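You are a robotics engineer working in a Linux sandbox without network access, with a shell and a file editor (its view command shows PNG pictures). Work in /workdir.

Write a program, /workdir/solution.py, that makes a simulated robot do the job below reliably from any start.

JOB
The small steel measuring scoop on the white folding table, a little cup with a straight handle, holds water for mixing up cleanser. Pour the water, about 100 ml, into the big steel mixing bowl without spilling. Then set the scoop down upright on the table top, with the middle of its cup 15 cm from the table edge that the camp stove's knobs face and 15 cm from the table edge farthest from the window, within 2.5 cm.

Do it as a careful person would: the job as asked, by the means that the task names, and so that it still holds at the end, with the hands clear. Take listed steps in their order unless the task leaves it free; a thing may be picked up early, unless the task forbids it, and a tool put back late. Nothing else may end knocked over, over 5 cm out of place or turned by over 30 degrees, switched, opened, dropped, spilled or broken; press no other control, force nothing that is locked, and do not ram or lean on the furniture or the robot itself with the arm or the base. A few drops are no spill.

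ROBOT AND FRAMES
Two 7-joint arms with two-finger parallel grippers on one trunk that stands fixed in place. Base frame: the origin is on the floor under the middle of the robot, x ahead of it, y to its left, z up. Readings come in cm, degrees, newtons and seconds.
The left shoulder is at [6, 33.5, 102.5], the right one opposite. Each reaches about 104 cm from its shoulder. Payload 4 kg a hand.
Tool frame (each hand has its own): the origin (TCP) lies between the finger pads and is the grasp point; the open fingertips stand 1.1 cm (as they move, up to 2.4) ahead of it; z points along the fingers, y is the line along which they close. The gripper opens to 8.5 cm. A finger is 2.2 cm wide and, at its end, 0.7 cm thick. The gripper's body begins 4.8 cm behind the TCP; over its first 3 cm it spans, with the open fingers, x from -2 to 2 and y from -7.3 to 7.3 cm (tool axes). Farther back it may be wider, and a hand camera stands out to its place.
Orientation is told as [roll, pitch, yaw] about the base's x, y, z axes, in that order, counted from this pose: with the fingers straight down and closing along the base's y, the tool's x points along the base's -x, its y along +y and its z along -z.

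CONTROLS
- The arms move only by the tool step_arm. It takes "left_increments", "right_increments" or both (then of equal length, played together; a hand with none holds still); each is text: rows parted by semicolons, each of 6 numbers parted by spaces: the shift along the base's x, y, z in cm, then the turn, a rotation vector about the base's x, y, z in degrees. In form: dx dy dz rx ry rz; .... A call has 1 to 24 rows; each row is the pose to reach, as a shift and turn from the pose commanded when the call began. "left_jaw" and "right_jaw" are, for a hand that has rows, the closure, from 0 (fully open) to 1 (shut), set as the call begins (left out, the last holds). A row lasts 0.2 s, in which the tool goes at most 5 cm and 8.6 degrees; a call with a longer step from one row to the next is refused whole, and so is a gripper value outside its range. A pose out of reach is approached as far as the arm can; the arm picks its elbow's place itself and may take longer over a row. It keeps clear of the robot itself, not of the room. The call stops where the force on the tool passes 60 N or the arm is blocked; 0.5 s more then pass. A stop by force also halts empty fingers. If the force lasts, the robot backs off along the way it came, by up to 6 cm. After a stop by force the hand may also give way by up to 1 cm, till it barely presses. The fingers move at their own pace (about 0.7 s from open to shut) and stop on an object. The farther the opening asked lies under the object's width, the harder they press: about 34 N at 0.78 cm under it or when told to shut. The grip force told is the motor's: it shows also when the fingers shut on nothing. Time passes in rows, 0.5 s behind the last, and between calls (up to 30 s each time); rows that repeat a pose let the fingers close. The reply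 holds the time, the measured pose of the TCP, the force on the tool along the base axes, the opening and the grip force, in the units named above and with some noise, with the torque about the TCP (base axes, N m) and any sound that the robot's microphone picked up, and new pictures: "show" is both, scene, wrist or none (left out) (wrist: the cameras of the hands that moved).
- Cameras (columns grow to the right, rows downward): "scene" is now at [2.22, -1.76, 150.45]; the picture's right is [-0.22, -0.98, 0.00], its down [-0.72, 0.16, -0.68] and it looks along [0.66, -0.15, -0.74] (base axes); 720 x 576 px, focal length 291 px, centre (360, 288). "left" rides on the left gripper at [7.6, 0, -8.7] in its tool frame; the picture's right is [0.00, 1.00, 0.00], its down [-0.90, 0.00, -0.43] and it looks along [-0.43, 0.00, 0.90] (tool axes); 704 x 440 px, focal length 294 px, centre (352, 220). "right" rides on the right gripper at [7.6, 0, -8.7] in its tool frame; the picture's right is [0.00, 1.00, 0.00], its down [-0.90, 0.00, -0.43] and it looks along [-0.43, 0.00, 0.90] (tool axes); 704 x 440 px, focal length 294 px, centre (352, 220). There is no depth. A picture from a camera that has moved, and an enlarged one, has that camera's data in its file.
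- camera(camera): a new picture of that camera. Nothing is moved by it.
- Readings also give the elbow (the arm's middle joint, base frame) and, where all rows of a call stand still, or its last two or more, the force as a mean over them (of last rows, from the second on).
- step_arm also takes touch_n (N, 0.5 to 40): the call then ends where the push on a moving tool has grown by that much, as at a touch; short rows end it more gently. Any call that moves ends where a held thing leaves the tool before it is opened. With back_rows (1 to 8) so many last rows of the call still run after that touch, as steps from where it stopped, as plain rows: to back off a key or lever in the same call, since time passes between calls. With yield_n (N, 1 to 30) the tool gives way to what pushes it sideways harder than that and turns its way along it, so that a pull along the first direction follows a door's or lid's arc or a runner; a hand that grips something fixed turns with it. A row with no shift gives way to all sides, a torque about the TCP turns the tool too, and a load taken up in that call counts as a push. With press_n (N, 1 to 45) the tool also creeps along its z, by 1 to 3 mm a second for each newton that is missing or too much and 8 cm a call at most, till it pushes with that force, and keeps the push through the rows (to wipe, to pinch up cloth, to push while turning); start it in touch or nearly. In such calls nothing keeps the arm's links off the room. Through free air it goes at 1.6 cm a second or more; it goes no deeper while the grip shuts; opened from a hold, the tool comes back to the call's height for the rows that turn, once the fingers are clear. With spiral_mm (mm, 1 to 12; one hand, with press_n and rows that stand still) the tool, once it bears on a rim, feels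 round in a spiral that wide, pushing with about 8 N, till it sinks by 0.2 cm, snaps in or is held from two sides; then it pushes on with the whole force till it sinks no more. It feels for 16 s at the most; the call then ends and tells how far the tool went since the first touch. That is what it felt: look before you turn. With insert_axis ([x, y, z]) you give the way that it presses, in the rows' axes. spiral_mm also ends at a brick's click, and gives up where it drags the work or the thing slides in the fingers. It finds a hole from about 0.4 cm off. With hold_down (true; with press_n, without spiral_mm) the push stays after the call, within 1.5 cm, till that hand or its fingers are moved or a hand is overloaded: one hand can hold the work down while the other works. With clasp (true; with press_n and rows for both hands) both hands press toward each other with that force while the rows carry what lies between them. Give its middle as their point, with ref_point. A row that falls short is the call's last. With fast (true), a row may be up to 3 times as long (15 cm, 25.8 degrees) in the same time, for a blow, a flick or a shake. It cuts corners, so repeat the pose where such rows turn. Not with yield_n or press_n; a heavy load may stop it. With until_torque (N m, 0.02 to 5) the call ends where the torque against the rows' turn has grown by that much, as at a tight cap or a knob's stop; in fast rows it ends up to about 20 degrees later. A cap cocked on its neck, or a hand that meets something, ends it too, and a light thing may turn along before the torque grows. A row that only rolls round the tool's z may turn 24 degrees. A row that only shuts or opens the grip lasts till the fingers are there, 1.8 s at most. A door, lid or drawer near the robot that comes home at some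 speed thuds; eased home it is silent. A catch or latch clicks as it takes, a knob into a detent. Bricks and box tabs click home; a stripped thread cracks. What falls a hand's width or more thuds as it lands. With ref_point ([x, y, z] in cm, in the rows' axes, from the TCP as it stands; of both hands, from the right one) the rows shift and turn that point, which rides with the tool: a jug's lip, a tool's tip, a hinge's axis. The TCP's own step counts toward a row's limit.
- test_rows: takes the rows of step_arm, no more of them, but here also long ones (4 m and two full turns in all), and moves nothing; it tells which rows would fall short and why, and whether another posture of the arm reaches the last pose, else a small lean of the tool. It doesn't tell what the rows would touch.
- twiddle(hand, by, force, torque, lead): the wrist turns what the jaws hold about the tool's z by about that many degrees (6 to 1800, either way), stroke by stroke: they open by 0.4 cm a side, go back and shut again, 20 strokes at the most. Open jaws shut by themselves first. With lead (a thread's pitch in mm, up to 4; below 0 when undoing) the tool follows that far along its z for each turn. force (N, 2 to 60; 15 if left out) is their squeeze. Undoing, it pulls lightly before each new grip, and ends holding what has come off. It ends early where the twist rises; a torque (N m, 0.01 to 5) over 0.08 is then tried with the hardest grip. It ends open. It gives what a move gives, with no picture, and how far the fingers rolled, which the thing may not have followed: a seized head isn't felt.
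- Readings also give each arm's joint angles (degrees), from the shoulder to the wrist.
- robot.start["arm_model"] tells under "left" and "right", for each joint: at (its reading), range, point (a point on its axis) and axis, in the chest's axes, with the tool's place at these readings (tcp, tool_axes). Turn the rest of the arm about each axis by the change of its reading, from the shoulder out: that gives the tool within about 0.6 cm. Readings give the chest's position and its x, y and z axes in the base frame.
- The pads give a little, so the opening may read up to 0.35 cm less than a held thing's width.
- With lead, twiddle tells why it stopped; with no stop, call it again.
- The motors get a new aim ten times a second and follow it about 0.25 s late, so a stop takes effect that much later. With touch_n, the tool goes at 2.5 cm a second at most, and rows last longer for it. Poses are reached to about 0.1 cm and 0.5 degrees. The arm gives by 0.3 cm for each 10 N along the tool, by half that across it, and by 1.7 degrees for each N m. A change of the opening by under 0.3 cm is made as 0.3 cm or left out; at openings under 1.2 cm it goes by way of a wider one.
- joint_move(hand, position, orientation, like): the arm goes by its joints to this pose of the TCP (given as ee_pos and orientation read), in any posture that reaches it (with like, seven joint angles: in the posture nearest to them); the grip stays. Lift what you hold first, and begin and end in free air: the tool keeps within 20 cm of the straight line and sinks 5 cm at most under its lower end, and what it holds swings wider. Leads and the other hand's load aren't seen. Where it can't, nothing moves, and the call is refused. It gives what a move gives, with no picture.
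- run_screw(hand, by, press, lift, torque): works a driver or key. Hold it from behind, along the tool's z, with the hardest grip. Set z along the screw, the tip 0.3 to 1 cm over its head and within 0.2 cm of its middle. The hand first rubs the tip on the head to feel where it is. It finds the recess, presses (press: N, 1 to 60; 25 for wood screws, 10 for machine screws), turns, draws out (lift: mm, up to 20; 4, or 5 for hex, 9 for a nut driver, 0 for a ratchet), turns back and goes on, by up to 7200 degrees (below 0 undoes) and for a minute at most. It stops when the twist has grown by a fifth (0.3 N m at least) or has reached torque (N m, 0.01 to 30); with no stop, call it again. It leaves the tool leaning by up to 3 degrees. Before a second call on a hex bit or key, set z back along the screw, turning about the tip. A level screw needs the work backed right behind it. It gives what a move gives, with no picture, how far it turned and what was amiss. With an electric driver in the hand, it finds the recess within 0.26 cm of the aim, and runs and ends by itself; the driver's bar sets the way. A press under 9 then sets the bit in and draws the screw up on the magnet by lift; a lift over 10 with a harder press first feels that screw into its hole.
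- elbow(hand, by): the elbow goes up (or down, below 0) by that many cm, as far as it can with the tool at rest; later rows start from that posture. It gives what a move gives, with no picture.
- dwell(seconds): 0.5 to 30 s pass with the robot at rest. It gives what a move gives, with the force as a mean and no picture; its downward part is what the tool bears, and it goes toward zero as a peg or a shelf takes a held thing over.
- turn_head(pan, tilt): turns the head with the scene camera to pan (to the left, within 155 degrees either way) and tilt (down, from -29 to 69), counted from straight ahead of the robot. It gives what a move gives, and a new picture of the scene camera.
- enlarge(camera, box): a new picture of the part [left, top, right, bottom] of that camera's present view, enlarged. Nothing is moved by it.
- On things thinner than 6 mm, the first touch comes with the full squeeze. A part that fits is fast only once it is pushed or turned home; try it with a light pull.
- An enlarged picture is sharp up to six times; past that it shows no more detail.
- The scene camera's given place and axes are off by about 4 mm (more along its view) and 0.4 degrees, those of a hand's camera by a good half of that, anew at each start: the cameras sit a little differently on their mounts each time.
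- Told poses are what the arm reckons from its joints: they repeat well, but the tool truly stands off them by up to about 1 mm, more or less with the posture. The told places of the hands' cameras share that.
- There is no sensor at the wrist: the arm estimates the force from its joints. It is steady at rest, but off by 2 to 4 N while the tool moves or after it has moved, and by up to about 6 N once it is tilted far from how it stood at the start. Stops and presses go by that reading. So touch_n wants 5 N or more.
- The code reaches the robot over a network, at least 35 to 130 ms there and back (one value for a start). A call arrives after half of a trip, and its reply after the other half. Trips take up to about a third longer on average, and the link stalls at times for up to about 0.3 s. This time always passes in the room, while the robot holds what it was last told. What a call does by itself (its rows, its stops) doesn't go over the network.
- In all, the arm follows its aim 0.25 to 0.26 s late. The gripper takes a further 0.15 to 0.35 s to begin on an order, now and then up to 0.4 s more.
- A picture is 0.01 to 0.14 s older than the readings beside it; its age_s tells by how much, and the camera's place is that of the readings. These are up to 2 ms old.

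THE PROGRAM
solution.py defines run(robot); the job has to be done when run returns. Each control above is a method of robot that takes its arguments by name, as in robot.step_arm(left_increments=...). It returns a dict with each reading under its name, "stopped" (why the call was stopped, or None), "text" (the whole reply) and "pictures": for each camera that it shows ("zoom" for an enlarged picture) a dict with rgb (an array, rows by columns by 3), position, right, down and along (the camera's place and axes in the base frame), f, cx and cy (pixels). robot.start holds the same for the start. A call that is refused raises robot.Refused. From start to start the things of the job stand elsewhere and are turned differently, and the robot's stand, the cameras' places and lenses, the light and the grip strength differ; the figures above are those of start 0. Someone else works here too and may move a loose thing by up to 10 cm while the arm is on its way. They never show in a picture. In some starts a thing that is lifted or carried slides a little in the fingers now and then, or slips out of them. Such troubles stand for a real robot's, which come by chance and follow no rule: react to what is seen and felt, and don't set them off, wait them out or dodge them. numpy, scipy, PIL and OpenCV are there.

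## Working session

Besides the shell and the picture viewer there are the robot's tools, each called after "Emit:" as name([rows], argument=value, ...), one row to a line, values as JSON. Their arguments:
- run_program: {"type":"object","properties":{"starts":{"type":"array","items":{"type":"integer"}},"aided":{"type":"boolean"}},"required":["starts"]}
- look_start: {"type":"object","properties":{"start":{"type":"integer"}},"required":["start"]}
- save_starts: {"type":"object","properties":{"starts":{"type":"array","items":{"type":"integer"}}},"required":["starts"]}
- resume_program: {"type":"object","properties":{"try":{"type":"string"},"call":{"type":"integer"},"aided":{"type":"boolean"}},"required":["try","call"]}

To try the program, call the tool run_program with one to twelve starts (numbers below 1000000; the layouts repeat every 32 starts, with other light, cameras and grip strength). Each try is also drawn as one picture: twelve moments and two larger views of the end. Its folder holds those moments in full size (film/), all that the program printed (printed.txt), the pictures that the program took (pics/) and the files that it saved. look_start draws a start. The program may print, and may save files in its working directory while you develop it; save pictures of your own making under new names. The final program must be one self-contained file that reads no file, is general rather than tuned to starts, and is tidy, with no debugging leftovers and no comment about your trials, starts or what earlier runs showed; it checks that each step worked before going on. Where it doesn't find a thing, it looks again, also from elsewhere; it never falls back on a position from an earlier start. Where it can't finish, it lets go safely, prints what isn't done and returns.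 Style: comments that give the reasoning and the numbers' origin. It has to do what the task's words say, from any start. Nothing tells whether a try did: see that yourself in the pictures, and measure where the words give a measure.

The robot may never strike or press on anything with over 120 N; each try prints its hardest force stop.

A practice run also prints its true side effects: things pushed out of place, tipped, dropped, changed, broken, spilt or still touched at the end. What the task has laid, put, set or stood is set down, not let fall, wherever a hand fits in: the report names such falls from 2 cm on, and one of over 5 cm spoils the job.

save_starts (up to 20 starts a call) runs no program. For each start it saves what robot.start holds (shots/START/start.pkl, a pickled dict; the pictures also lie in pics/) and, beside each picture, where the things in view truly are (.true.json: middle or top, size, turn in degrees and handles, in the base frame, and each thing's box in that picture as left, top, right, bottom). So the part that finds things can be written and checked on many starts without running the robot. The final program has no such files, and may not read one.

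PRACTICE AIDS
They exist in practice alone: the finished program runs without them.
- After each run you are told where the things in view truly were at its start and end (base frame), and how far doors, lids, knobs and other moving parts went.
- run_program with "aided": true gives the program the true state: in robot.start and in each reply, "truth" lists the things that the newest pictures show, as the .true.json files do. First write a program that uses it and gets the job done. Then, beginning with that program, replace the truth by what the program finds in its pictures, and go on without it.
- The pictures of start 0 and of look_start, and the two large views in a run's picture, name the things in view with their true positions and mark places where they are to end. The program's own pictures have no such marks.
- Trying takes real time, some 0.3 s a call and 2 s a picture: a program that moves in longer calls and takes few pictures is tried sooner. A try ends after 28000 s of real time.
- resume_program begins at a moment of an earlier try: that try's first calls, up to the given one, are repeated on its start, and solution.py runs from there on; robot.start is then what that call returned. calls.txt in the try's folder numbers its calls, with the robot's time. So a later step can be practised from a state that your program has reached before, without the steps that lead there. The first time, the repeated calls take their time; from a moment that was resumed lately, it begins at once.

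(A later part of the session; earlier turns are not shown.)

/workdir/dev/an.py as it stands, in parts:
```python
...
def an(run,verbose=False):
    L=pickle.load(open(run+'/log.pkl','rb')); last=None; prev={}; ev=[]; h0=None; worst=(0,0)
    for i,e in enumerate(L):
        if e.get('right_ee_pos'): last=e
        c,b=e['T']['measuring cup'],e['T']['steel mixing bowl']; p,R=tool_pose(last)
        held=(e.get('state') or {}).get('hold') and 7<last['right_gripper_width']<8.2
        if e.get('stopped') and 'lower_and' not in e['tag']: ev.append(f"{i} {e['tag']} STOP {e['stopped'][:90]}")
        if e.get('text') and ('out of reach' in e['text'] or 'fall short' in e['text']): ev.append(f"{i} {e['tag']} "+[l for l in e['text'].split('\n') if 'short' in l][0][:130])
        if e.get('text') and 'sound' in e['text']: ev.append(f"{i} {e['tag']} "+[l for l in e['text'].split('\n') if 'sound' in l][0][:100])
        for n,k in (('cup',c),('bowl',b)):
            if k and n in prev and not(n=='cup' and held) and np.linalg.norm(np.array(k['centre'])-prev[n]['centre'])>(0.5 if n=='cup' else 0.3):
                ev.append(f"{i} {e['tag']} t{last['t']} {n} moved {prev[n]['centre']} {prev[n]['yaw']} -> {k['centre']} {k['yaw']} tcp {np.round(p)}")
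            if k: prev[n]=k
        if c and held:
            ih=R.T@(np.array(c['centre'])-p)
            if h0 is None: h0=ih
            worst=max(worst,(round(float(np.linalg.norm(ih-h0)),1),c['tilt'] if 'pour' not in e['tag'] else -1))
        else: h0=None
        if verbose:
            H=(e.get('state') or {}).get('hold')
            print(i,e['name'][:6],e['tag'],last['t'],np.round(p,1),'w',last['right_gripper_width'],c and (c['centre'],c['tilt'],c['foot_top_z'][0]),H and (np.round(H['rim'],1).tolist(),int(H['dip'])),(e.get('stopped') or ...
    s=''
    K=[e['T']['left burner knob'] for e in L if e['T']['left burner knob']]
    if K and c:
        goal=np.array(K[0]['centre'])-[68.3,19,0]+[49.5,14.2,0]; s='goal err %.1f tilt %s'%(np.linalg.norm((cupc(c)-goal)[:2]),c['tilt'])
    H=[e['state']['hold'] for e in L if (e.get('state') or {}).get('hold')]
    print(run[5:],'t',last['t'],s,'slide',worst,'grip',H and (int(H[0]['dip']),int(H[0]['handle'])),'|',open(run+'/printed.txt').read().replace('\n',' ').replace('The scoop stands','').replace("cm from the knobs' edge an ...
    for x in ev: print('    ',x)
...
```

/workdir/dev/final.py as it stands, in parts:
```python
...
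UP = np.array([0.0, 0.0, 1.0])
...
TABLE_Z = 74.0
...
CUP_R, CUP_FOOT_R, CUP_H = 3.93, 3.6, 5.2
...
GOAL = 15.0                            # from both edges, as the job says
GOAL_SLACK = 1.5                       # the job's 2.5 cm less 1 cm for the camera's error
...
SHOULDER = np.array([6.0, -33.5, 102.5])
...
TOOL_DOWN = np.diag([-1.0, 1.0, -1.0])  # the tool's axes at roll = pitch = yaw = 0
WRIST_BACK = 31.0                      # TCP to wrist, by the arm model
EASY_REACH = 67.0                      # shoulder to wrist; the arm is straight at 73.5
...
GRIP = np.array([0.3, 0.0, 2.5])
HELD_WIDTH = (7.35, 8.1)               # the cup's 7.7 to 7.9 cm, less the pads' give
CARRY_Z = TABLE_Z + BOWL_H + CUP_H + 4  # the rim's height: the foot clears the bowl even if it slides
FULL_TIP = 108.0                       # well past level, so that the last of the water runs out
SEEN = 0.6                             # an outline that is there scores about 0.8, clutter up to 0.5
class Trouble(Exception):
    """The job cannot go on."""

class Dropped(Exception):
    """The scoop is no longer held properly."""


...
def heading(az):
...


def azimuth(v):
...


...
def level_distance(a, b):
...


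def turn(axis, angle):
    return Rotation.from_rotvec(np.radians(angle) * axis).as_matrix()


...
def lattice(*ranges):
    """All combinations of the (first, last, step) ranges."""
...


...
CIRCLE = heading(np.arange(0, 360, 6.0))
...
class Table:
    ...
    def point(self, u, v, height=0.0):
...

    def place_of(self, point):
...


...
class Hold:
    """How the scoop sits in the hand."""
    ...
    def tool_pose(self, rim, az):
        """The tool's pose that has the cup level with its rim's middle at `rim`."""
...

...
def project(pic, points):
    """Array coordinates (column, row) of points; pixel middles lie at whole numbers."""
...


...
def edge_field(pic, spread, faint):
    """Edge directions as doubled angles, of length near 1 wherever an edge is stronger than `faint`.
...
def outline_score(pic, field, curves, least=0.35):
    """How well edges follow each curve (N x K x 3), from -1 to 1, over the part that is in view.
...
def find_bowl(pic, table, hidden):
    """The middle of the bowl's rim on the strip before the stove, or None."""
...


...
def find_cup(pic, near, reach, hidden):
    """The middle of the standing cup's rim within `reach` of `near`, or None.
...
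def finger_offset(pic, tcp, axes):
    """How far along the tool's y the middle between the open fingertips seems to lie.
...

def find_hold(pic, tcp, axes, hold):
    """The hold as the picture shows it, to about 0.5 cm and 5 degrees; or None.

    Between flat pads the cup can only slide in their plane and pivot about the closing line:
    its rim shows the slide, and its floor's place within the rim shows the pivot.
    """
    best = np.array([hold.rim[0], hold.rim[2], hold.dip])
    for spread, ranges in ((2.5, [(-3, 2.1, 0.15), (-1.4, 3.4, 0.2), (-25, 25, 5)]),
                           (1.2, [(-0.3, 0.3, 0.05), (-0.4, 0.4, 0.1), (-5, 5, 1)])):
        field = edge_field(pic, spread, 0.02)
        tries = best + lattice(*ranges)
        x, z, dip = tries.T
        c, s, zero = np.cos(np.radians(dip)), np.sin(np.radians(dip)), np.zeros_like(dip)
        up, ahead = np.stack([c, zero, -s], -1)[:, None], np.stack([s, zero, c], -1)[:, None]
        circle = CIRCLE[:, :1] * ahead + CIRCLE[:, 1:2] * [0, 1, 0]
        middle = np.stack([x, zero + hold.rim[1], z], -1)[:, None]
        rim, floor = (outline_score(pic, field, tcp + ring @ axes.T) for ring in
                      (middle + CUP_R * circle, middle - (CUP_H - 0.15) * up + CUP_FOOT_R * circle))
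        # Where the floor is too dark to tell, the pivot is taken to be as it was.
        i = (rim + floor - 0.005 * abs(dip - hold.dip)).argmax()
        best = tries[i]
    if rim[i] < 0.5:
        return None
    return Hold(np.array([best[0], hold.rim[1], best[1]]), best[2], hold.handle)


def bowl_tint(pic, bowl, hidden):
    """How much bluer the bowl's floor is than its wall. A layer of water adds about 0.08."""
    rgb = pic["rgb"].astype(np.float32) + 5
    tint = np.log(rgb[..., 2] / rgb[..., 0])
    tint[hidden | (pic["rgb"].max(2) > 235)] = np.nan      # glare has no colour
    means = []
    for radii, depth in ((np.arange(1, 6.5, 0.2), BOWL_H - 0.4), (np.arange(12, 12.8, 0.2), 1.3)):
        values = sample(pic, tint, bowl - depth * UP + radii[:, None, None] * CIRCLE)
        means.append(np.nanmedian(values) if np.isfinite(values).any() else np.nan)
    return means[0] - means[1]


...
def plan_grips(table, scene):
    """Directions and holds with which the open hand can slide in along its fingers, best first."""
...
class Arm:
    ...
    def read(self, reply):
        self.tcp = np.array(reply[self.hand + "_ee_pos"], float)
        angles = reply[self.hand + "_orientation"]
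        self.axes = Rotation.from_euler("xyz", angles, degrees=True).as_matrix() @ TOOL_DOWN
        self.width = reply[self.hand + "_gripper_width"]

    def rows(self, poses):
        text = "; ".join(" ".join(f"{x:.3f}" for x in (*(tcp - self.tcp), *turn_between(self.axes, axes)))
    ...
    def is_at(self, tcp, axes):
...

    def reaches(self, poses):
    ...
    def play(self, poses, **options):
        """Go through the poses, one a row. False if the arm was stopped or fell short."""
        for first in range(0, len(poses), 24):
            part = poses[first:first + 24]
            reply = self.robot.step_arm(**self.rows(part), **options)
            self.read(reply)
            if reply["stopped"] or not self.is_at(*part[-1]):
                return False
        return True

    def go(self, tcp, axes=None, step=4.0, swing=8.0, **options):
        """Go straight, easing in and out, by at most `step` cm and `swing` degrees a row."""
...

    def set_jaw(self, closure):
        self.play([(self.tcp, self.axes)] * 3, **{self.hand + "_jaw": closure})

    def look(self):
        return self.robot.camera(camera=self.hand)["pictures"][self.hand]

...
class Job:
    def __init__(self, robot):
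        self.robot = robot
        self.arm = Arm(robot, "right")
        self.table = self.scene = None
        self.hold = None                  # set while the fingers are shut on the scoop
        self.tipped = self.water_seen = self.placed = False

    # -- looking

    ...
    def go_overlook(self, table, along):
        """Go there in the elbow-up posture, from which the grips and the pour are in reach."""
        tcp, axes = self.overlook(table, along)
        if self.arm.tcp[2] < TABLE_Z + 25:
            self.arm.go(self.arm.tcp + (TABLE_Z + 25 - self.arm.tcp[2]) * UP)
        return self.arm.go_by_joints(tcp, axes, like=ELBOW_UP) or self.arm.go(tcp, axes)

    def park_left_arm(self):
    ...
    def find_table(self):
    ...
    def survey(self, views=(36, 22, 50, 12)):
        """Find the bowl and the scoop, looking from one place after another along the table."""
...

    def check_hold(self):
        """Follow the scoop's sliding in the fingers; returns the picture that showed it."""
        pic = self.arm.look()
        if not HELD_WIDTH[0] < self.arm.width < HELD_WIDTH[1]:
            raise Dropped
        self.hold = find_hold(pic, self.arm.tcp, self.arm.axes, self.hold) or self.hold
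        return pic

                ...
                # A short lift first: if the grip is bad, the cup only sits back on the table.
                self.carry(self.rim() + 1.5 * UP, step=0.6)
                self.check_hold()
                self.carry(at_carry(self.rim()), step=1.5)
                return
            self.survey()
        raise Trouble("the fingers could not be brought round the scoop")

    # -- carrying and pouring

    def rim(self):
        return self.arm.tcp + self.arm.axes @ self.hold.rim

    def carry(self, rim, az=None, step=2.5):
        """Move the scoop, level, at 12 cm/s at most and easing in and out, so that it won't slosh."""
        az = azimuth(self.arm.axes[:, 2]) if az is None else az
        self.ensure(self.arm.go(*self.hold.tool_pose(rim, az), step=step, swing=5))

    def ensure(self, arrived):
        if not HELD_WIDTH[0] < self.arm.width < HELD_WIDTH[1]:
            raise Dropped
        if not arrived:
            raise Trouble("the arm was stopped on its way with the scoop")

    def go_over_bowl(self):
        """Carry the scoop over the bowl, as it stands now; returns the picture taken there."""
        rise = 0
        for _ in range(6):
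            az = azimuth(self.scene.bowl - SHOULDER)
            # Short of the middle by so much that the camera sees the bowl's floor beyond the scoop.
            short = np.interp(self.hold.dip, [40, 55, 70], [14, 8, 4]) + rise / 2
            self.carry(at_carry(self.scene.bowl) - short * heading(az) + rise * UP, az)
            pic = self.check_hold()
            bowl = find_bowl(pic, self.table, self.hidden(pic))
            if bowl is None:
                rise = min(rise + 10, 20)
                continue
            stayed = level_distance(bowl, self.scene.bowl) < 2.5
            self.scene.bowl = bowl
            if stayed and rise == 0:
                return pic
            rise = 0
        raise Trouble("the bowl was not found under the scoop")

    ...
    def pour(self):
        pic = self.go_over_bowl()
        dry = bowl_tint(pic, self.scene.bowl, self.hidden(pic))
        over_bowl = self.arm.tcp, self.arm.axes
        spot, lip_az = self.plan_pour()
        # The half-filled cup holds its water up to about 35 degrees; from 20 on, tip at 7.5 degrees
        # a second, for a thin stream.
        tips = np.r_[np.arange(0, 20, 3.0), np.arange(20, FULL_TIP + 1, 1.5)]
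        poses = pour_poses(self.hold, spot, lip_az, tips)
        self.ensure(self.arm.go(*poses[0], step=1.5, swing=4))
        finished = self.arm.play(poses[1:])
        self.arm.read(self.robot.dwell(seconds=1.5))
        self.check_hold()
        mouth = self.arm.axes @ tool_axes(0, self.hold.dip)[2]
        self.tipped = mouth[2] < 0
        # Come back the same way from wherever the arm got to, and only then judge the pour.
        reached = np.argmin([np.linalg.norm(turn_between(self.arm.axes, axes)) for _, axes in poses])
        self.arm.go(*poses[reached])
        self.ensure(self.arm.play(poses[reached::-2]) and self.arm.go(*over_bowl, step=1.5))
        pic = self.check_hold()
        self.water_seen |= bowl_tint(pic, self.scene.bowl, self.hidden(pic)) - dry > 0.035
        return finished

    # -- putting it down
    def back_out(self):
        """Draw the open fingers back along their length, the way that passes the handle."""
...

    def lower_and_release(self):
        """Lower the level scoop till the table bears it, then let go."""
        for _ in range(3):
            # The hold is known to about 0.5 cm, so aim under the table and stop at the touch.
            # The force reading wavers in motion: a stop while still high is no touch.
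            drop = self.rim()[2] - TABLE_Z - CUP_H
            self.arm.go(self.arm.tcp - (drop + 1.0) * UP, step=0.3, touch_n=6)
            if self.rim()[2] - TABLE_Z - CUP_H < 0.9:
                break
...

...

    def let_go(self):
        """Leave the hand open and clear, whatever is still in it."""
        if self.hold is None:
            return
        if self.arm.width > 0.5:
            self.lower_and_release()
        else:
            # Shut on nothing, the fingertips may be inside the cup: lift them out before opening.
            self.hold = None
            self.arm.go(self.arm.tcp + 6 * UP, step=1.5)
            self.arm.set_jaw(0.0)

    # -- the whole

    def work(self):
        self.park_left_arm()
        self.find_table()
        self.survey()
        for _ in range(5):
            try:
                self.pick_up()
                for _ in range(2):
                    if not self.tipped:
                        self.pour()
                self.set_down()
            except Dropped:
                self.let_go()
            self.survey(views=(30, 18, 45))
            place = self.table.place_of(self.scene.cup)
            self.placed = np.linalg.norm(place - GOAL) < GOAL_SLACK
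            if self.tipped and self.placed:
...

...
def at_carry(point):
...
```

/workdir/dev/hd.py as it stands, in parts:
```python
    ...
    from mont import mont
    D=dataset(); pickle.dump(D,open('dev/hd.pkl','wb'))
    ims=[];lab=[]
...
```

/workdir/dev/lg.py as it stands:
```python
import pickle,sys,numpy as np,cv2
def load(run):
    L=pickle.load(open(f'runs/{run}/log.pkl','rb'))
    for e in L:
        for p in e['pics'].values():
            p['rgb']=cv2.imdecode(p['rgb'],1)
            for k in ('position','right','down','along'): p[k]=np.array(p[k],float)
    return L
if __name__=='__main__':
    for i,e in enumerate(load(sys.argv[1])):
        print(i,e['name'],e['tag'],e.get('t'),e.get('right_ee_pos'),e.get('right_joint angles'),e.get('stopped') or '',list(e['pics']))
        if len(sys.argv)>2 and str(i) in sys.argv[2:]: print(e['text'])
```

View /workdir/dev/m1.png

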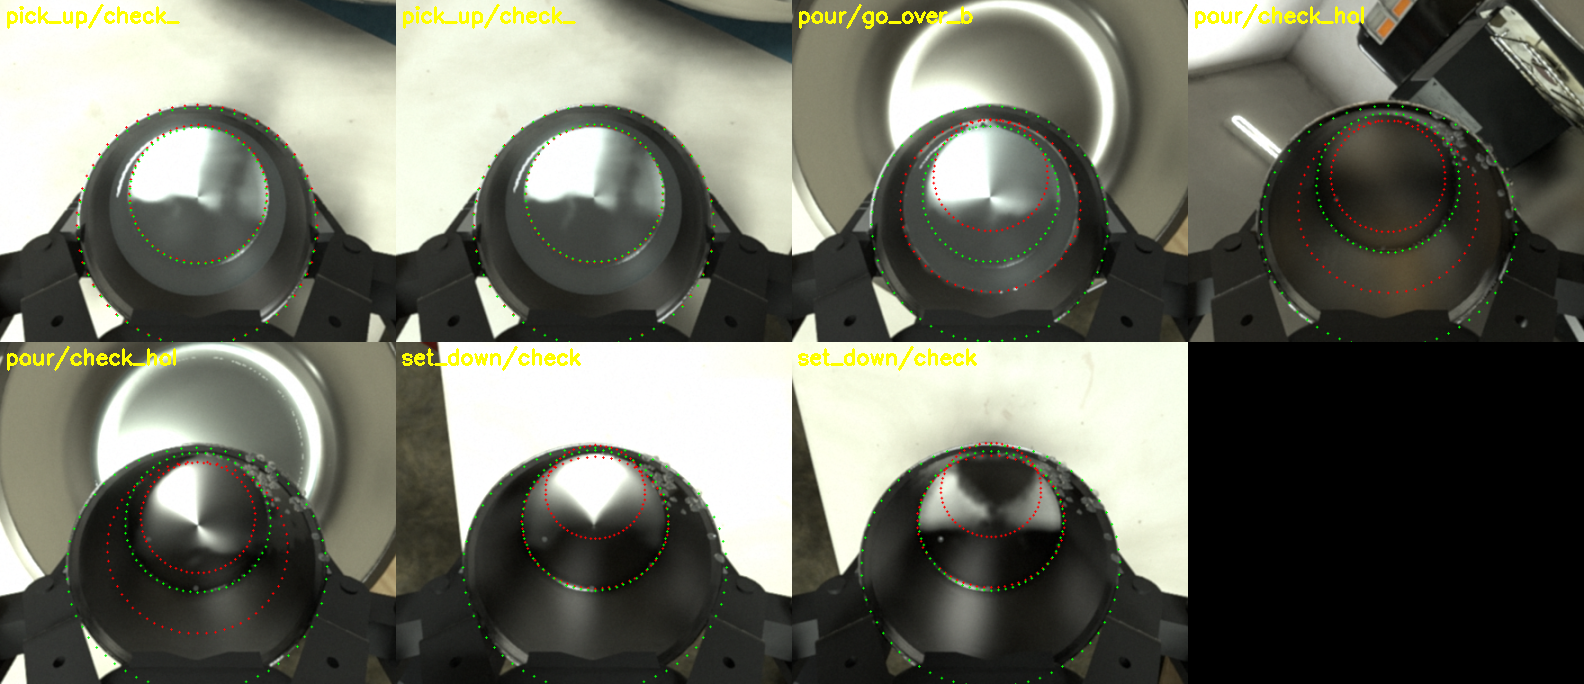

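```bash
cd /workdir && cat > dev/t2.py <<'E'
import sys,pickle; sys.path.insert(0,'dev')
import numpy as np, final as F
from final import *
D=pickle.load(open('dev/hd.pkl','rb'))
def scores(pic,tcp,axes,y,tries,spread):
    field=edge_field(pic,spread,0.02)
    x,z,dip=tries.T
    c,s,zero=np.cos(np.radians(dip)),np.sin(np.radians(dip)),np.zeros_like(dip)
    up,ahead=np.stack([c,zero,-s],-1)[:,None],np.stack([s,zero,c],-1)[:,None]
    circle=CIRCLE[:,:1]*ahead+CIRCLE[:,1:2]*[0,1,0]
    middle=np.stack([x,zero+y,z],-1)[:,None]
    return [outline_score(pic,field,tcp+ring@axes.T) for ring in (middle+CUP_R*circle,middle-(CUP_H-0.15)*up+CUP_FOOT_R*circle)]
for s in D:
    h=s['hold']; out=[]
    for it in s['items']:
        t=it['true']; tries=np.array([h['rim'][0],h['rim'][2],h['dip']])+lattice((-3,2.1,.15),(-1.4,4,.2),(-25,25,5))
        a,b=scores(it['pic'],*it['pose'],h['rim'][1],tries,2.5)
        d=np.linalg.norm(tries[:,:2]-t[:2],axis=1); near=d<1.0; far=d>1.5
        i=np.where(near,a+b,-9).argmax(); j=np.where(far,a+b,-9).argmax()
        out.append('%.2f+%.2f/%.2f+%.2f@%.1f'%(a[i],b[i],a[j],b[j],d[j]))
    print(s['run'][4:],' '.join(out).replace('0.','.'))
E
python3 dev/t2.py
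```

```text
start10 .82+.71/.43+.62@1.5 .83+.70/.37+.70@1.6 .73+.56/.68+.38@3.0 .65+.58/.40+.54@1.6 .65+.76/.42+.73@1.6 .82+.92/.44+.86@1.5 .80+.92/.48+.87@1.5
start3 .92+.89/.60+.90@1.5 .92+.89/.60+.90@1.6 .87+.59/.57+.59@1.6 .79+.64/.45+.60@1.8 .81+.67/.56+.63@1.6 .88+.96/.55+.95@1.8 .90+.96/.53+.96@1.8
start8 .87+.94/.49+.86@1.6 .87+.94/.54+.86@1.5 .76+.66/.49+.67@1.6 .78+.67/.49+.66@1.5 .79+.74/.58+.71@1.5 .88+.95/.52+.84@2.5 .89+.96/.43+.93@2.1
start11 .86+.85/.44+.80@1.5 .84+.88/.42+.81@1.5 .78+.75/.38+.72@1.5 .74+.65/.42+.64@1.6 .73+.84/.47+.82@1.5 .82+.96/.46+.96@1.5 .85+.96/.40+.94@1.6
start12 .91+.73/.64+.74@1.6 .91+.72/.60+.75@1.9 .82+.67/.64+.58@1.6 .88+.60/.54+.61@1.6 .81+.71/.45+.74@1.6 .86+.94/.45+.89@1.5 .87+.93/.47+.86@1.5
start15 .88+.71/.70+.49@4.9 .84+.69/.70+.48@4.8 .85+.54/.76+.42@2.4 .80+.58/.32+.57@1.5 .69+.64/.26+.67@1.6 .83+.85/.24+.84@1.6 .81+.84/.24+.83@1.6
start16 .85+.88/.49+.86@1.5 .88+.86/.43+.87@1.5 .82+.76/.66+.63@1.5 .73+.68/.46+.66@1.6 .81+.83/.50+.81@1.8 .87+.97/.44+.95@1.7 .85+.96/.47+.91@1.8
start17 .91+.93/.54+.93@1.7 .91+.90/.55+.92@1.6 .88+.61/.58+.50@1.6
start18 .81+.83/.47+.70@1.5 .79+.78/.60+.54@1.9 .71+.77/.66+.65@1.8 .71+.66/.56+.68@1.5 .68+.83/.57+.82@1.6 .75+.97/.54+.94@1.6 .77+.97/.53+.94@1.6
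start19 .86+.83/.82+.33@4.9 .87+.83/.83+.33@4.9 .78+.68/.62+.52@1.6 .72+.65/.49+.62@1.7 .69+.83/.43+.83@1.6 .85+.94/.39+.92@1.5 .83+.93/.41+.92@1.6
start4 .81+.90/.44+.91@1.6 .82+.90/.47+.89@1.7
start4 .76+.94/.47+.94@1.6 .79+.92/.49+.94@1.5 .83+.63/.56+.64@2.3 .83+.77/.54+.77@1.6 .88+.75/.52+.66@1.6
start4 .76+.97/.50+.96@1.7 .78+.97/.50+.96@1.7
start5 .86+.88/.55+.89@1.5 .85+.93/.53+.91@1.5 .84+.80/.48+.79@1.7 .80+.64/.49+.57@2.2 .81+.91/.48+.91@1.5 .87+.96/.52+.95@1.7 .87+.96/.53+.94@1.8
start6 .70+.63/.78+.30@3.0 .70+.61/.81+.27@3.1 .66+.52/.79+.50@2.6 .65+.55/.40+.51@1.5 .64+.42/.41+.40@1.5 .67+.61/.45+.53@1.5 .68+.54/.19+.61@1.5
start9 .83+.71/.78+.50@2.9 .84+.70/.78+.50@3.0 .87+.60/.73+.40@2.5 .79+.54/.45+.58@1.6 .77+.66/.33+.71@1.6 .83+.94/.37+.93@1.6 .83+.93/.35+.91@1.5
```

```bash
cd /workdir && sed -i 's/    x,z,dip=tries.T/    field[int(project(pic,tcp+axes@[2,0,-4.8])[1]):]=np.nan\n    x,z,dip=tries.T/' dev/t2.py && python3 dev/t2.py | egrep "start(6|4|9|10|15|18) "
```

```text
start10 .93+.71/.45+.66@1.5 .92+.69/.38+.67@1.5 .84+.57/.71+.38@3.0 .77+.58/.46+.55@1.6 .80+.76/.48+.73@1.6 .88+.92/.44+.86@1.5 .86+.92/.47+.87@1.5
start15 .90+.71/.70+.49@4.9 .89+.71/.70+.48@4.8 .86+.54/.81+.40@2.6 .88+.56/.38+.54@1.5 .75+.64/.38+.63@1.6 .85+.85/.19+.87@1.5 .84+.84/.68+.37@5.2
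start18 .90+.83/.50+.70@1.5 .91+.78/.58+.54@1.9 .85+.75/.69+.68@1.5 .84+.66/.56+.68@1.5 .81+.84/.60+.82@1.6 .84+.97/.53+.94@1.6 .86+.97/.53+.94@1.6
start4 .94+.90/.44+.90@1.6 .94+.90/.45+.89@1.6
start4 .87+.94/.45+.94@1.6 .86+.94/.46+.94@1.5 .85+.59/.65+.60@1.5 .82+.76/.58+.70@1.5 .87+.75/.50+.67@1.6
start4 .88+.96/.49+.96@1.5 .88+.97/.49+.96@1.5
start6 .88+.61/.79+.30@3.0 .88+.58/.82+.27@3.1 .84+.53/.83+.50@2.6 .78+.56/.39+.51@1.5 .73+.42/.41+.40@1.5 .78+.61/.47+.53@1.5 .78+.57/.17+.61@1.5
start9 .91+.69/.81+.50@2.9 .92+.68/.81+.51@2.9 .89+.59/.79+.38@2.7 .83+.54/.45+.56@1.5 .79+.66/.42+.69@1.6 .84+.94/.27+.93@1.6 .87+.93/.49+.72@1.5
```

```bash
cd /workdir && cp dev/final.py dev/final_009.py && python3 - <<'E'
s=open('dev/final.py').read()
def rep(a,b):
    global s
    assert s.count(a)==1,(s.count(a),a)
    s=s.replace(a,b)
def between(a,b,new):
    global s
    i=s.index(a); j=s.index(b,i); s=s[:i]+new+s[j:]

rep('''HELD_WIDTH = (7.35, 8.1)               # the cup's 7.7 to 7.9 cm, less the pads' give
''','''HELD_WIDTH = (7.5, 8.1)                # the cup's 7.7 to 7.9 cm, less the pads' give
''')
rep('''WRIST_BACK = 31.0 ''','''FULL_OPENING = 8.5
PALM_EDGE = np.array([2.0, 0.0, -4.8])  # the palm hides what lies below this in the hand's picture
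WRIST_BACK = 31.0 ''')
rep('''class Dropped(Exception):
    """The scoop is no longer held properly."""
''','''class Dropped(Exception):
    """The scoop is not, or no longer, in the fingers."""
''')
rep('''def turn(axis, angle):''','''def at_height(point, z):
    return np.array([point[0], point[1], z])


def turn(axis, angle):''')

between('def find_hold(','def bowl_tint(','''def find_hold(pic, tcp, axes, hold):
    """The hold as the picture shows it, to about 0.5 cm and 5 degrees; or None.

    Between flat pads the cup can only slide in their plane and pivot about the closing line:
    its rim shows the slide, and its floor's place within the rim shows the pivot.
    """
    best = np.array([0, 0, hold.dip])
    for spread, ranges in ((2.5, [(-2, 3.6, 0.15), (-3.2, 2, 0.2), (-25, 25, 5)]),
                           (1.2, [(-0.3, 0.3, 0.05), (-0.4, 0.4, 0.1), (-5, 5, 1)])):
        field = edge_field(pic, spread, 0.02)
        field[int(project(pic, tcp + axes @ PALM_EDGE)[1]):] = np.nan
        tries = best + lattice(*ranges)
        x, z, dip = tries.T
        c, s, zero = np.cos(np.radians(dip)), np.sin(np.radians(dip)), np.zeros_like(dip)
        up, ahead = np.stack([c, zero, -s], -1)[:, None], np.stack([s, zero, c], -1)[:, None]
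        circle = CIRCLE[:, :1] * ahead + CIRCLE[:, 1:2] * [0, 1, 0]
        middle = np.stack([x, zero + hold.rim[1], z], -1)[:, None]
        rim, floor = (outline_score(pic, field, tcp + ring @ axes.T) for ring in
                      (middle + CUP_R * circle, middle - (CUP_H - 0.15) * up + CUP_FOOT_R * circle))
        # The water's edge looks like a rim that has slid down, and the floor may be too dark to
        # tell the pivot: in doubt, the hold is as it was.
        slide = np.hypot(x - hold.rim[0], z - hold.rim[2])
        i = (rim + floor - 0.1 * np.minimum(slide, 2) - 0.005 * abs(dip - hold.dip)).argmax()
        best = tries[i]
    if rim[i] < SEEN:
        return None
    return Hold(np.array([best[0], hold.rim[1], best[1]]), best[2], hold.handle)


''')

rep('''        self.width = reply[self.hand + "_gripper_width"]
''','''        self.width = reply[self.hand + "_gripper_width"]
        self.squeeze = reply[self.hand + "_grasp_force"]
''')
rep('''    def set_jaw(self, closure):
        self.play([(self.tcp, self.axes)] * 3, **{self.hand + "_jaw": closure})
''','''    def open_to(self, width):
        self.play([(self.tcp, self.axes)] * 3, **{self.hand + "_jaw": 1 - width / FULL_OPENING})
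''')
rep('''        self.tipped = self.water_seen = self.placed = False
''','''        self.tipped = self.water_seen = self.placed = False
        self.falls = 0
''')
rep('''            self.arm.go(self.arm.tcp + (TABLE_Z + 25 - self.arm.tcp[2]) * UP)''','''            self.arm.go(at_height(self.arm.tcp, TABLE_Z + 25))''')

between('    def check_hold(self):','    # -- carrying and pouring','''    def feel_hold(self):
        """Empty fingers stop at the opening asked and press with next to nothing."""
        if self.arm.squeeze < 4:
            raise Dropped

    def check_hold(self):
        """Follow the scoop's sliding in the fingers; returns the picture that showed it."""
        self.feel_hold()
        pic = self.arm.look()
        self.hold = find_hold(pic, self.arm.tcp, self.arm.axes, self.hold) or self.hold
        return pic

    # -- taking the scoop

    def choose_grip(self):
        for az, hold in plan_grips(self.table, self.scene)[:25]:
            tcp, axes = hold.tool_pose(self.scene.cup, az)
            way = [tcp + 6 * UP - 9 * axes[:, 2], tcp, tcp + (CARRY_Z - self.scene.cup[2]) * UP]
            if self.arm.reaches([(point, axes) for point in way]):
                return az, hold
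        raise Trouble("there is no room or reach for the hand at the scoop")

    def cup_if_unmoved(self, pic):
        """The cup's place as this picture shows it; None if the cup or the bowl has been moved."""
        hidden = self.hidden(pic)
        cup, bowl = find_cup(pic, self.scene.cup, 1.5, hidden), find_bowl(pic, self.table, hidden)
        return cup if bowl is None or level_distance(bowl, self.scene.bowl) < 2.5 else None

    def slide_in(self):
        """Bring the open fingers round the cup. False if things are not where the survey saw them."""
        az, hold = self.choose_grip()
        tcp, axes = hold.tool_pose(self.scene.cup, az)
        # Someone may move things meanwhile, so look from above, and again from 5.5 cm short of the
        # grip, where the fingertips are about to pass the rim.
        above, short = 6 * UP - 9 * axes[:, 2], -5.5 * axes[:, 2]
        for stand_off, step in ((above, 4.0), (short, 2.0)):
            if not self.arm.go(tcp + stand_off, axes, step):
                return False
            pic = self.arm.look()
            cup = self.cup_if_unmoved(pic)
            if cup is None:
                return False
            offset = finger_offset(pic, self.arm.tcp, self.arm.axes)
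            tcp = hold.tool_pose(cup - offset * axes[:, 1], az)[0]
        hold = replace(hold, rim=hold.rim + [0, offset, 0])
        if self.arm.go(tcp + short, axes) and self.arm.go(tcp, axes, step=0.8, touch_n=8):
            seen = find_hold(self.arm.look(), self.arm.tcp, self.arm.axes, hold)
            if seen is not None and np.linalg.norm(seen.rim - hold.rim) < 1.2:
                self.hold = seen
                return True
        self.back_out()
        return False

    def grasp(self):
        """Close on the cup, no farther than it takes to press with 14 N, seven times its weight.

        Fingers that are told to shut would snap after a slipping cup and flick it over.
        """
        for width in (7.4, 7.1, 6.8):
            self.arm.open_to(width)
            if self.arm.squeeze > 14:
                break
        return HELD_WIDTH[0] < self.arm.width < HELD_WIDTH[1]

    def pick_up(self):
        """Take the scoop and lift it just off the table."""
        for _ in range(5):
            if self.slide_in():
                if self.grasp():
                    self.check_hold()
                    self.carry(self.rim() + 1.5 * UP, step=0.6)
                    self.check_hold()
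                    return
                self.let_go()
            self.survey()
        raise Trouble("the fingers could not be brought round the scoop")

    def raise_scoop(self):
        """Lift it to carrying height; if it slid halfway out of the pads, stand it back instead."""
        before, low = self.hold, self.rim()
        self.carry(at_height(low, CARRY_Z), step=0.8)
        self.check_hold()
        if np.linalg.norm(self.hold.rim - before.rim) < 1.7 and abs(self.hold.dip - before.dip) < 18:
            return True
        self.stand_at(low)
        return False

''')

rep('''        if not HELD_WIDTH[0] < self.arm.width < HELD_WIDTH[1]:
            raise Dropped
        if not arrived:''','''        self.feel_hold()
        if not arrived:''')
rep('at_carry(self.scene.bowl) - short * heading(az) + rise * UP','at_height(self.scene.bowl, CARRY_Z + rise) - short * heading(az)')
rep('        finished = self.arm.play(poses[1:])\n','        self.arm.play(poses[1:])\n')
rep('        return finished\n','')

between('    def lower_and_release(self):','    # -- the whole','''    def let_go(self):
        self.arm.open_to(FULL_OPENING)
        self.hold = None
        self.back_out()

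    def stand_at(self, place):
        """Lower the level scoop on to the table at the place, and let go once the table bears it."""
        for height in (4.0, 1.5):
            if self.rim()[2] > TABLE_Z + CUP_H + height - 1:
                self.carry(at_height(place, TABLE_Z + CUP_H + height), step=2.0)
                self.check_hold()
        # The fingertips would meet the table with the TCP 1.7 cm up, so the cup must touch before.
        # The force reading wavers in motion: a stop counts where the hold says the foot is down,
        # or where a second try gets no lower.
        for _ in range(6):
            before = self.arm.tcp[2]
            self.arm.go(at_height(self.arm.tcp, TABLE_Z + 1.7), step=0.3, touch_n=6)
            self.feel_hold()
            if self.rim()[2] < TABLE_Z + CUP_H + 0.8 or before - self.arm.tcp[2] < 0.3:
                break
        self.let_go()

    def set_down(self):
        goal = self.table.point(GOAL, GOAL)
        if self.rim()[2] > CARRY_Z - 4:
            self.carry(at_height(goal, CARRY_Z), azimuth(goal - SHOULDER), step=3.5)
            self.check_hold()
        self.stand_at(goal)

''')

s=s[:s.index('    def work(self):')]+'''    def do_round(self):
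        """Pick the scoop up and do what is left. True if that ended with setting it on its spot."""
        self.pick_up()
        # The empty scoop is only shifted if it is near its spot already; else it must clear the bowl.
        near = self.tipped and level_distance(self.rim(), self.table.point(GOAL, GOAL)) < 8
        if not near and not self.raise_scoop():
            return False
        for _ in range(2):
            if not self.tipped:
                self.pour()
        self.set_down()
        return True

    def work(self):
        self.park_left_arm()
        self.find_table()
        self.survey()
        for _ in range(8):
            try:
                set_down = self.do_round()
            except Dropped:
                set_down = False
                self.falls += 1
                self.let_go()
            self.survey(views=(30, 18, 45))
            place = self.table.place_of(self.scene.cup)
            self.placed = set_down and np.linalg.norm(place - GOAL) < GOAL_SLACK
            if self.tipped and self.placed:
                print(f"The scoop stands {place[1]:.1f} cm from the knobs' edge "
                      f"and {place[0]:.1f} cm from the edge farthest from the window.")
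                return
        raise Trouble("eight rounds were not enough")

    def give_up(self):
        """Stand the scoop on the table if it is still held, and lift the hand clear."""
        try:
            if self.hold is not None:
                self.set_down()
        except Trouble:
            self.stand_at(self.rim())
        except Dropped:
            self.let_go()
        if self.table is not None:
            self.go_overlook(self.table, 30)

    def report(self):
        if self.falls:
            print(f"The scoop slipped out of the fingers {self.falls} time(s); water may have been spilt.")
        if not self.tipped:
            print("Not done: the scoop has not been emptied into the bowl.")
        elif not self.water_seen:
            print("The scoop was emptied over the bowl, but the water could not be seen in it.")
        else:
            print("The water is in the bowl.")
        if not self.placed:
            print("Not done: the scoop was not seen standing on its spot.")


def run(robot):
    job = Job(robot)
    try:
        job.work()
    except (Trouble, robot.Refused) as why:
        print("Stopped:", why)
        try:
            job.give_up()
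        except (Trouble, Dropped, robot.Refused):
            print("Not done: the hand could not be brought clear.")
    job.report()
'''
open('dev/final.py','w').write(s)
E
grep -n "at_carry\|set_jaw\|lower_and" dev/final.py; python3 -m pyflakes dev/final.py 2>/dev/null; sed -i "s/'lower_and' not in e\['tag'\]/not (e['tag'].endswith('stand_at') and 'left the' not in e['stopped'])/" dev/an.py; python3 dev/hd.py
```

```text
008_start10 59 0.0,0.0,0 | -0.1,-0.0,0 | -0.1,0.0,0 | -0.3,0.1,0 | -0.2,0.1,0 | -0.0,0.1,0 | -0.0,0.0,0
008_start3 54 0.1,-0.4,0 | 0.1,-0.5,-1 | 0.1,-0.6,0 | 0.0,-0.1,-4 | 0.1,-0.2,-4 | 0.1,-0.4,-1 | 0.0,-0.3,0
008_start8 39 0.3,-0.3,1 | 0.4,-0.3,0 | 0.3,-0.6,2 | -0.0,-0.3,0 | 0.4,-0.2,-3 | 0.3,-0.1,-1 | 0.2,-0.2,0
009_start11 54 0.2,-0.1,0 | 0.1,-0.0,0 | 0.2,-0.0,0 | 0.1,0.1,0 | 0.2,0.2,-1 | 0.0,0.1,1 | 0.2,0.1,0
009_start12 59 -0.1,-0.7,0 | -0.1,-0.8,1 | -0.1,-0.6,0 | -0.2,-0.3,0 | -0.2,-0.5,0 | 0.0,-0.6,1 | -0.1,-0.5,0
009_start15 59 0.1,-0.3,0 | 0.1,-0.3,0 | 0.2,-0.1,-1 | 0.1,-0.0,-1 | 0.1,-0.2,0 | 0.1,-0.2,0 | 0.1,-0.2,0
009_start16 54 0.3,-0.2,0 | 0.3,-0.1,0 | -0.0,0.1,1 | 0.0,0.3,-1 | 0.0,0.1,0 | 0.1,-0.0,0 | 0.1,0.0,0
009_start17 54 0.1,-0.4,0 | 0.1,-0.3,-1 | -0.1,-0.6,0
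009_start18 54 0.3,0.2,0 | 0.4,0.2,-1 | 0.2,0.6,-1 | 0.1,0.5,-2 | 0.1,0.7,-1 | 0.2,0.6,-1 | 0.2,0.6,0
009_start19 54 0.4,-0.1,0 | 0.4,-0.1,0 | 0.3,0.4,-2 | 0.1,0.2,0 | 0.2,0.5,-2 | 0.3,0.1,0 | 0.3,0.2,1
009_start4 54 -0.2,0.1,0 | -0.2,0.2,0
009_start4 55 -0.2,0.2,-1 | -0.1,0.2,-1 | -0.5,-0.1,3 | -0.8,0.2,3 | -0.6,0.1,3
009_start4 55 -0.3,0.3,0 | -0.3,0.3,-1
009_start5 55 0.0,-0.2,-1 | 0.1,-0.3,-2 | 0.1,-0.1,0 | -0.2,0.0,0 | -0.0,-0.0,0 | -0.0,-0.0,0 | 0.0,-0.1,0
009_start6 64 0.2,-0.0,0 | 0.1,0.1,-1 | 0.1,-0.1,0 | 0.0,0.4,-2 | -0.1,0.8,-5 | 0.0,0.3,-2 | -0.0,0.2,-1
009_start9 59 0.2,-0.0,-1 | 0.2,0.0,-2 | 0.1,-0.3,0 | 0.1,0.1,0 | 0.1,0.0,-2 | 0.1,-0.3,0 | -0.0,-0.2,0
```

```bash
cd /workdir && python3 dev/an.py 009_start17 v | sed -n '17,50p' | cut -c1-170; python3 - <<'E'
s=open('dev/final.py').read()
def rep(a,b):
    global s
    assert s.count(a)==1,(s.count(a),a)
    s=s.replace(a,b)
rep('''            if self.rim()[2] > TABLE_Z + CUP_H + height - 1:
                self.carry(at_height(place, TABLE_Z + CUP_H + height), step=2.0)
                self.check_hold()
''','''            self.carry(at_height(place, TABLE_Z + CUP_H + height), step=2.0)
            self.check_hold()
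''')
rep("hold.rim) < 1.2:","hold.rim) < 1.5:")
open('dev/final.py','w').write(s)
E
```

```text
16 step_a pick_up 28.4 [59.6  9.8 76.8] w 7.67 ([56.7, 13.4, 76.6], 0, 74.0) ([1.7, -0.1, -1.9], 55) 
17 camera pick_up/check_hold 28.4 [59.6  9.8 76.8] w 7.67 ([56.7, 13.4, 76.6], 0, 74.0) ([1.7, -0.1, -1.9], 55) 
18 step_a pick_up/carry 30.5 [59.7  9.9 78.2] w 7.67 ([56.7, 13.4, 78.1], 0, 75.4) ([1.8, -0.1, -2.2], 55) 
19 camera pick_up/check_hold 30.5 [59.7  9.9 78.2] w 7.67 ([56.8, 13.4, 78.1], 1, 75.4) ([1.8, -0.1, -2.2], 55) 
20 step_a pick_up/carry 34.0 [59.7  9.9 88.2] w 7.59 ([56.7, 13.4, 88.2], 3, 85.2) ([1.8, -0.1, -2.2], 55) 
21 step_a pour/go_over_bowl/carry 39.5 [ 67.4 -25.9  88. ] w 7.53 ([70.1, -22.1, 88.4], 7, 84.8) ([1.8, -0.1, -2.2], 55) 
22 step_a pour/go_over_bowl/carry 40.3 [ 67.6 -26.1  88.2] w 7.53 ([70.3, -22.3, 88.5], 8, 84.9) ([1.8, -0.1, -2.2], 55) 
23 camera pour/go_over_bowl/check_hold 40.3 [ 67.6 -26.1  88.2] w 7.53 ([70.3, -22.3, 88.5], 8, 84.9) ([1.8, -0.1, -2.2], 55) 
24 test_r pour/plan_pour 40.3 [ 67.6 -26.1  88.2] w 7.53 ([70.3, -22.3, 88.5], 8, 84.8) ([2.6, -0.1, -2.6], 48) 
25 step_a pour 43.1 [ 70.8 -22.3  85.2] w 7.53 ([73.4, -18.5, 85.9], 1, 83.2) ([2.6, -0.1, -2.6], 48) 
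26 step_a pour 49.0 [ 72.1 -19.5  87.4] w 7.48 ([76.5, -18.1, 88.1], 49, 82.7) ([2.6, -0.1, -2.6], 48) 
27 step_a pour 54.4 [ 74.2 -20.3  88.3] w 7.48 ([78.9, -21.3, 88.7], 84, 83.4) ([2.6, -0.1, -2.6], 48) 
28 step_a pour 58.6 [ 74.9 -22.4  90.9] w 7.48 ([78.9, -24.9, 91.0], 111, 85.2) ([2.6, -0.1, -2.6], 48) 
29 dwell pour 60.7 [ 75.  -22.4  90.9] w 7.48 ([78.9, -24.9, 91.0], 111, 85.2) ([2.6, -0.1, -2.6], 48) 
30 camera pour/check_hold 60.7 [ 75.  -22.4  90.9] w 7.48 ([78.9, -24.9, 91.0], 111, 85.2) ([2.6, -0.1, -2.6], 48) 
31 step_a pour 62.2 [ 74.8 -22.4  90.9] w 7.48 ([78.8, -24.9, 91.0], 111, 85.2) ([2.8, -0.1, -2.4], 45) 
32 step_a pour 67.6 [ 71.7 -19.6  87.2] w 7.48 ([76.0, -17.9, 87.9], 42, 82.8) ([2.8, -0.1, -2.4], 45) 
33 step_a pour 70.2 [ 70.9 -22.2  85.2] w 7.48 ([73.5, -18.4, 85.9], 4, 82.9) ([2.8, -0.1, -2.4], 45) 
34 step_a pour 72.4 [ 67.7 -26.2  88.3] w 7.48 ([70.4, -22.3, 88.5], 11, 84.5) ([2.8, -0.1, -2.4], 45) 
35 camera pour/check_hold 72.4 [ 67.7 -26.2  88.3] w 7.48 ([70.4, -22.3, 88.5], 11, 84.5) ([2.8, -0.1, -2.4], 45) 
36 step_a set_down/carry 77.7 [45.2 10.3 87.2] w 7.45 ([44.8, 15.0, 88.2], 2, 85.4) ([2.8, -0.1, -2.5], 45) 
37 camera set_down/check_hold 77.7 [45.2 10.3 87.2] w 7.45 ([44.8, 15.0, 88.2], 2, 85.4) ([2.8, -0.1, -2.5], 45) 
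38 step_a set_down/carry 80.3 [45.2 10.1 79.3] w 7.45 ([44.8, 14.8, 80.2], 1, 77.5) ([2.9, -0.1, -2.6], 48) 
39 camera set_down/check_hold 80.3 [45.2 10.1 79.3] w 7.45 ([44.8, 14.8, 80.2], 1, 77.5) ([2.9, -0.1, -2.6], 48) 
40 step_a set_down/carry 82.0 [45.2 10.1 76.9] w 7.45 ([44.8, 14.8, 77.7], 1, 74.9) ([2.9, -0.1, -2.6], 48) 
41 step_a set_down/lower_and_release 84.6 [45.1 10.1 75.9] w 7.45 ([44.8, 14.8, 76.8], 1, 74.0) ([2.9, -0.1, -2.6], 48) stopped in row 10 (right hand)
42 step_a set_down/lower_and_release 86.2 [45.2 10.1 75.8] w 8.51 ([44.6, 14.7, 76.6], 0, 74.0) ([2.9, -0.1, -2.6], 48) 
43 step_a set_down/lower_and_release/back_out 89.0 [41.2  5.7 82.6] w 8.51 ([44.6, 14.7, 76.6], 0, 74.0) None 
44 step_a survey/go_overlook 91.3 [41.1  5.6 98.9] w 8.51 ([44.6, 14.7, 76.6], 0, 74.0) None 
45 joint_ survey/go_overlook 94.7 [ 47.2  -8.7 110.9] w 8.51 ([44.6, 14.7, 76.6], 0, 74.0) None 
46 camera survey 94.7 [ 47.2  -8.7 110.9] w 8.51 ([44.6, 14.7, 76.6], 0, 74.0) None 
47 enlarg survey 94.7 [ 47.2  -8.7 110.9] w 8.51 ([44.6, 14.7, 76.6], 0, 74.0) None 
48 enlarg survey 94.7 [ 47.2  -8.7 110.9] w 8.51 ([44.6, 14.7, 76.6], 0, 74.0) None 
009_start17 t 94.7 goal err 0.5 tilt 0 slide (0.8, 1) grip (55, 55) |  15.0  14.9  The water is in the bowl. 
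```

```bash
cd /workdir && python3 - <<'E'
s=open('dev/final.py').read()
def rep(a,b):
    global s
    assert s.count(a)==1,(s.count(a),a)
    s=s.replace(a,b)
def between(a,b,new):
    global s
    i=s.index(a); j=s.index(b,i); s=s[:i]+new+s[j:]
between('    def feel_hold(self):','    def check_hold(self):','''    def tighten(self):
        """Close on the cup, no farther than it takes to press with 14 N, seven times its weight.

        Fingers that are told to shut would snap after a slipping cup and flick it over.
        """
        for width in (7.4, 7.1, 6.8):
            if self.arm.squeeze < 14 and width < self.arm.width - 0.2:
                self.arm.open_to(width)

    def feel_hold(self):
        """A slack grip may only mean that the tapered cup has crept up, so close a little first."""
        if self.arm.squeeze < 7:
            self.tighten()
        if self.arm.squeeze < 7:
            raise Dropped

''')
between('    def grasp(self):','    def pick_up(self):','')
rep('''                if self.grasp():
''','''                self.tighten()
                if HELD_WIDTH[0] < self.arm.width < HELD_WIDTH[1]:
''')
rep('''            if reply["stopped"] or not self.is_at(*part[-1]):
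                return False
''','''            if reply["stopped"] or not self.is_at(*part[-1]):
                return False
''')
rep('''    def look(self):''','''    def wait(self, seconds):
        self.read(self.robot.dwell(seconds=seconds))

    def look(self):''')
rep("        self.arm.read(self.robot.dwell(seconds=1.5))\n","        self.arm.wait(1.5)\n")
rep('''    def ensure(self, arrived):
        self.feel_hold()
''','''    def ensure(self, arrived):
        if not arrived:
            self.arm.wait(0.5)        # if the scoop is just falling out, let the fingers show it
        self.feel_hold()
''')
open('dev/final.py','w').write(s)
E
cat dev/final.py dev/wrap.py > solution.py; python3 -c "import solution"
```

```text
(no output)
```

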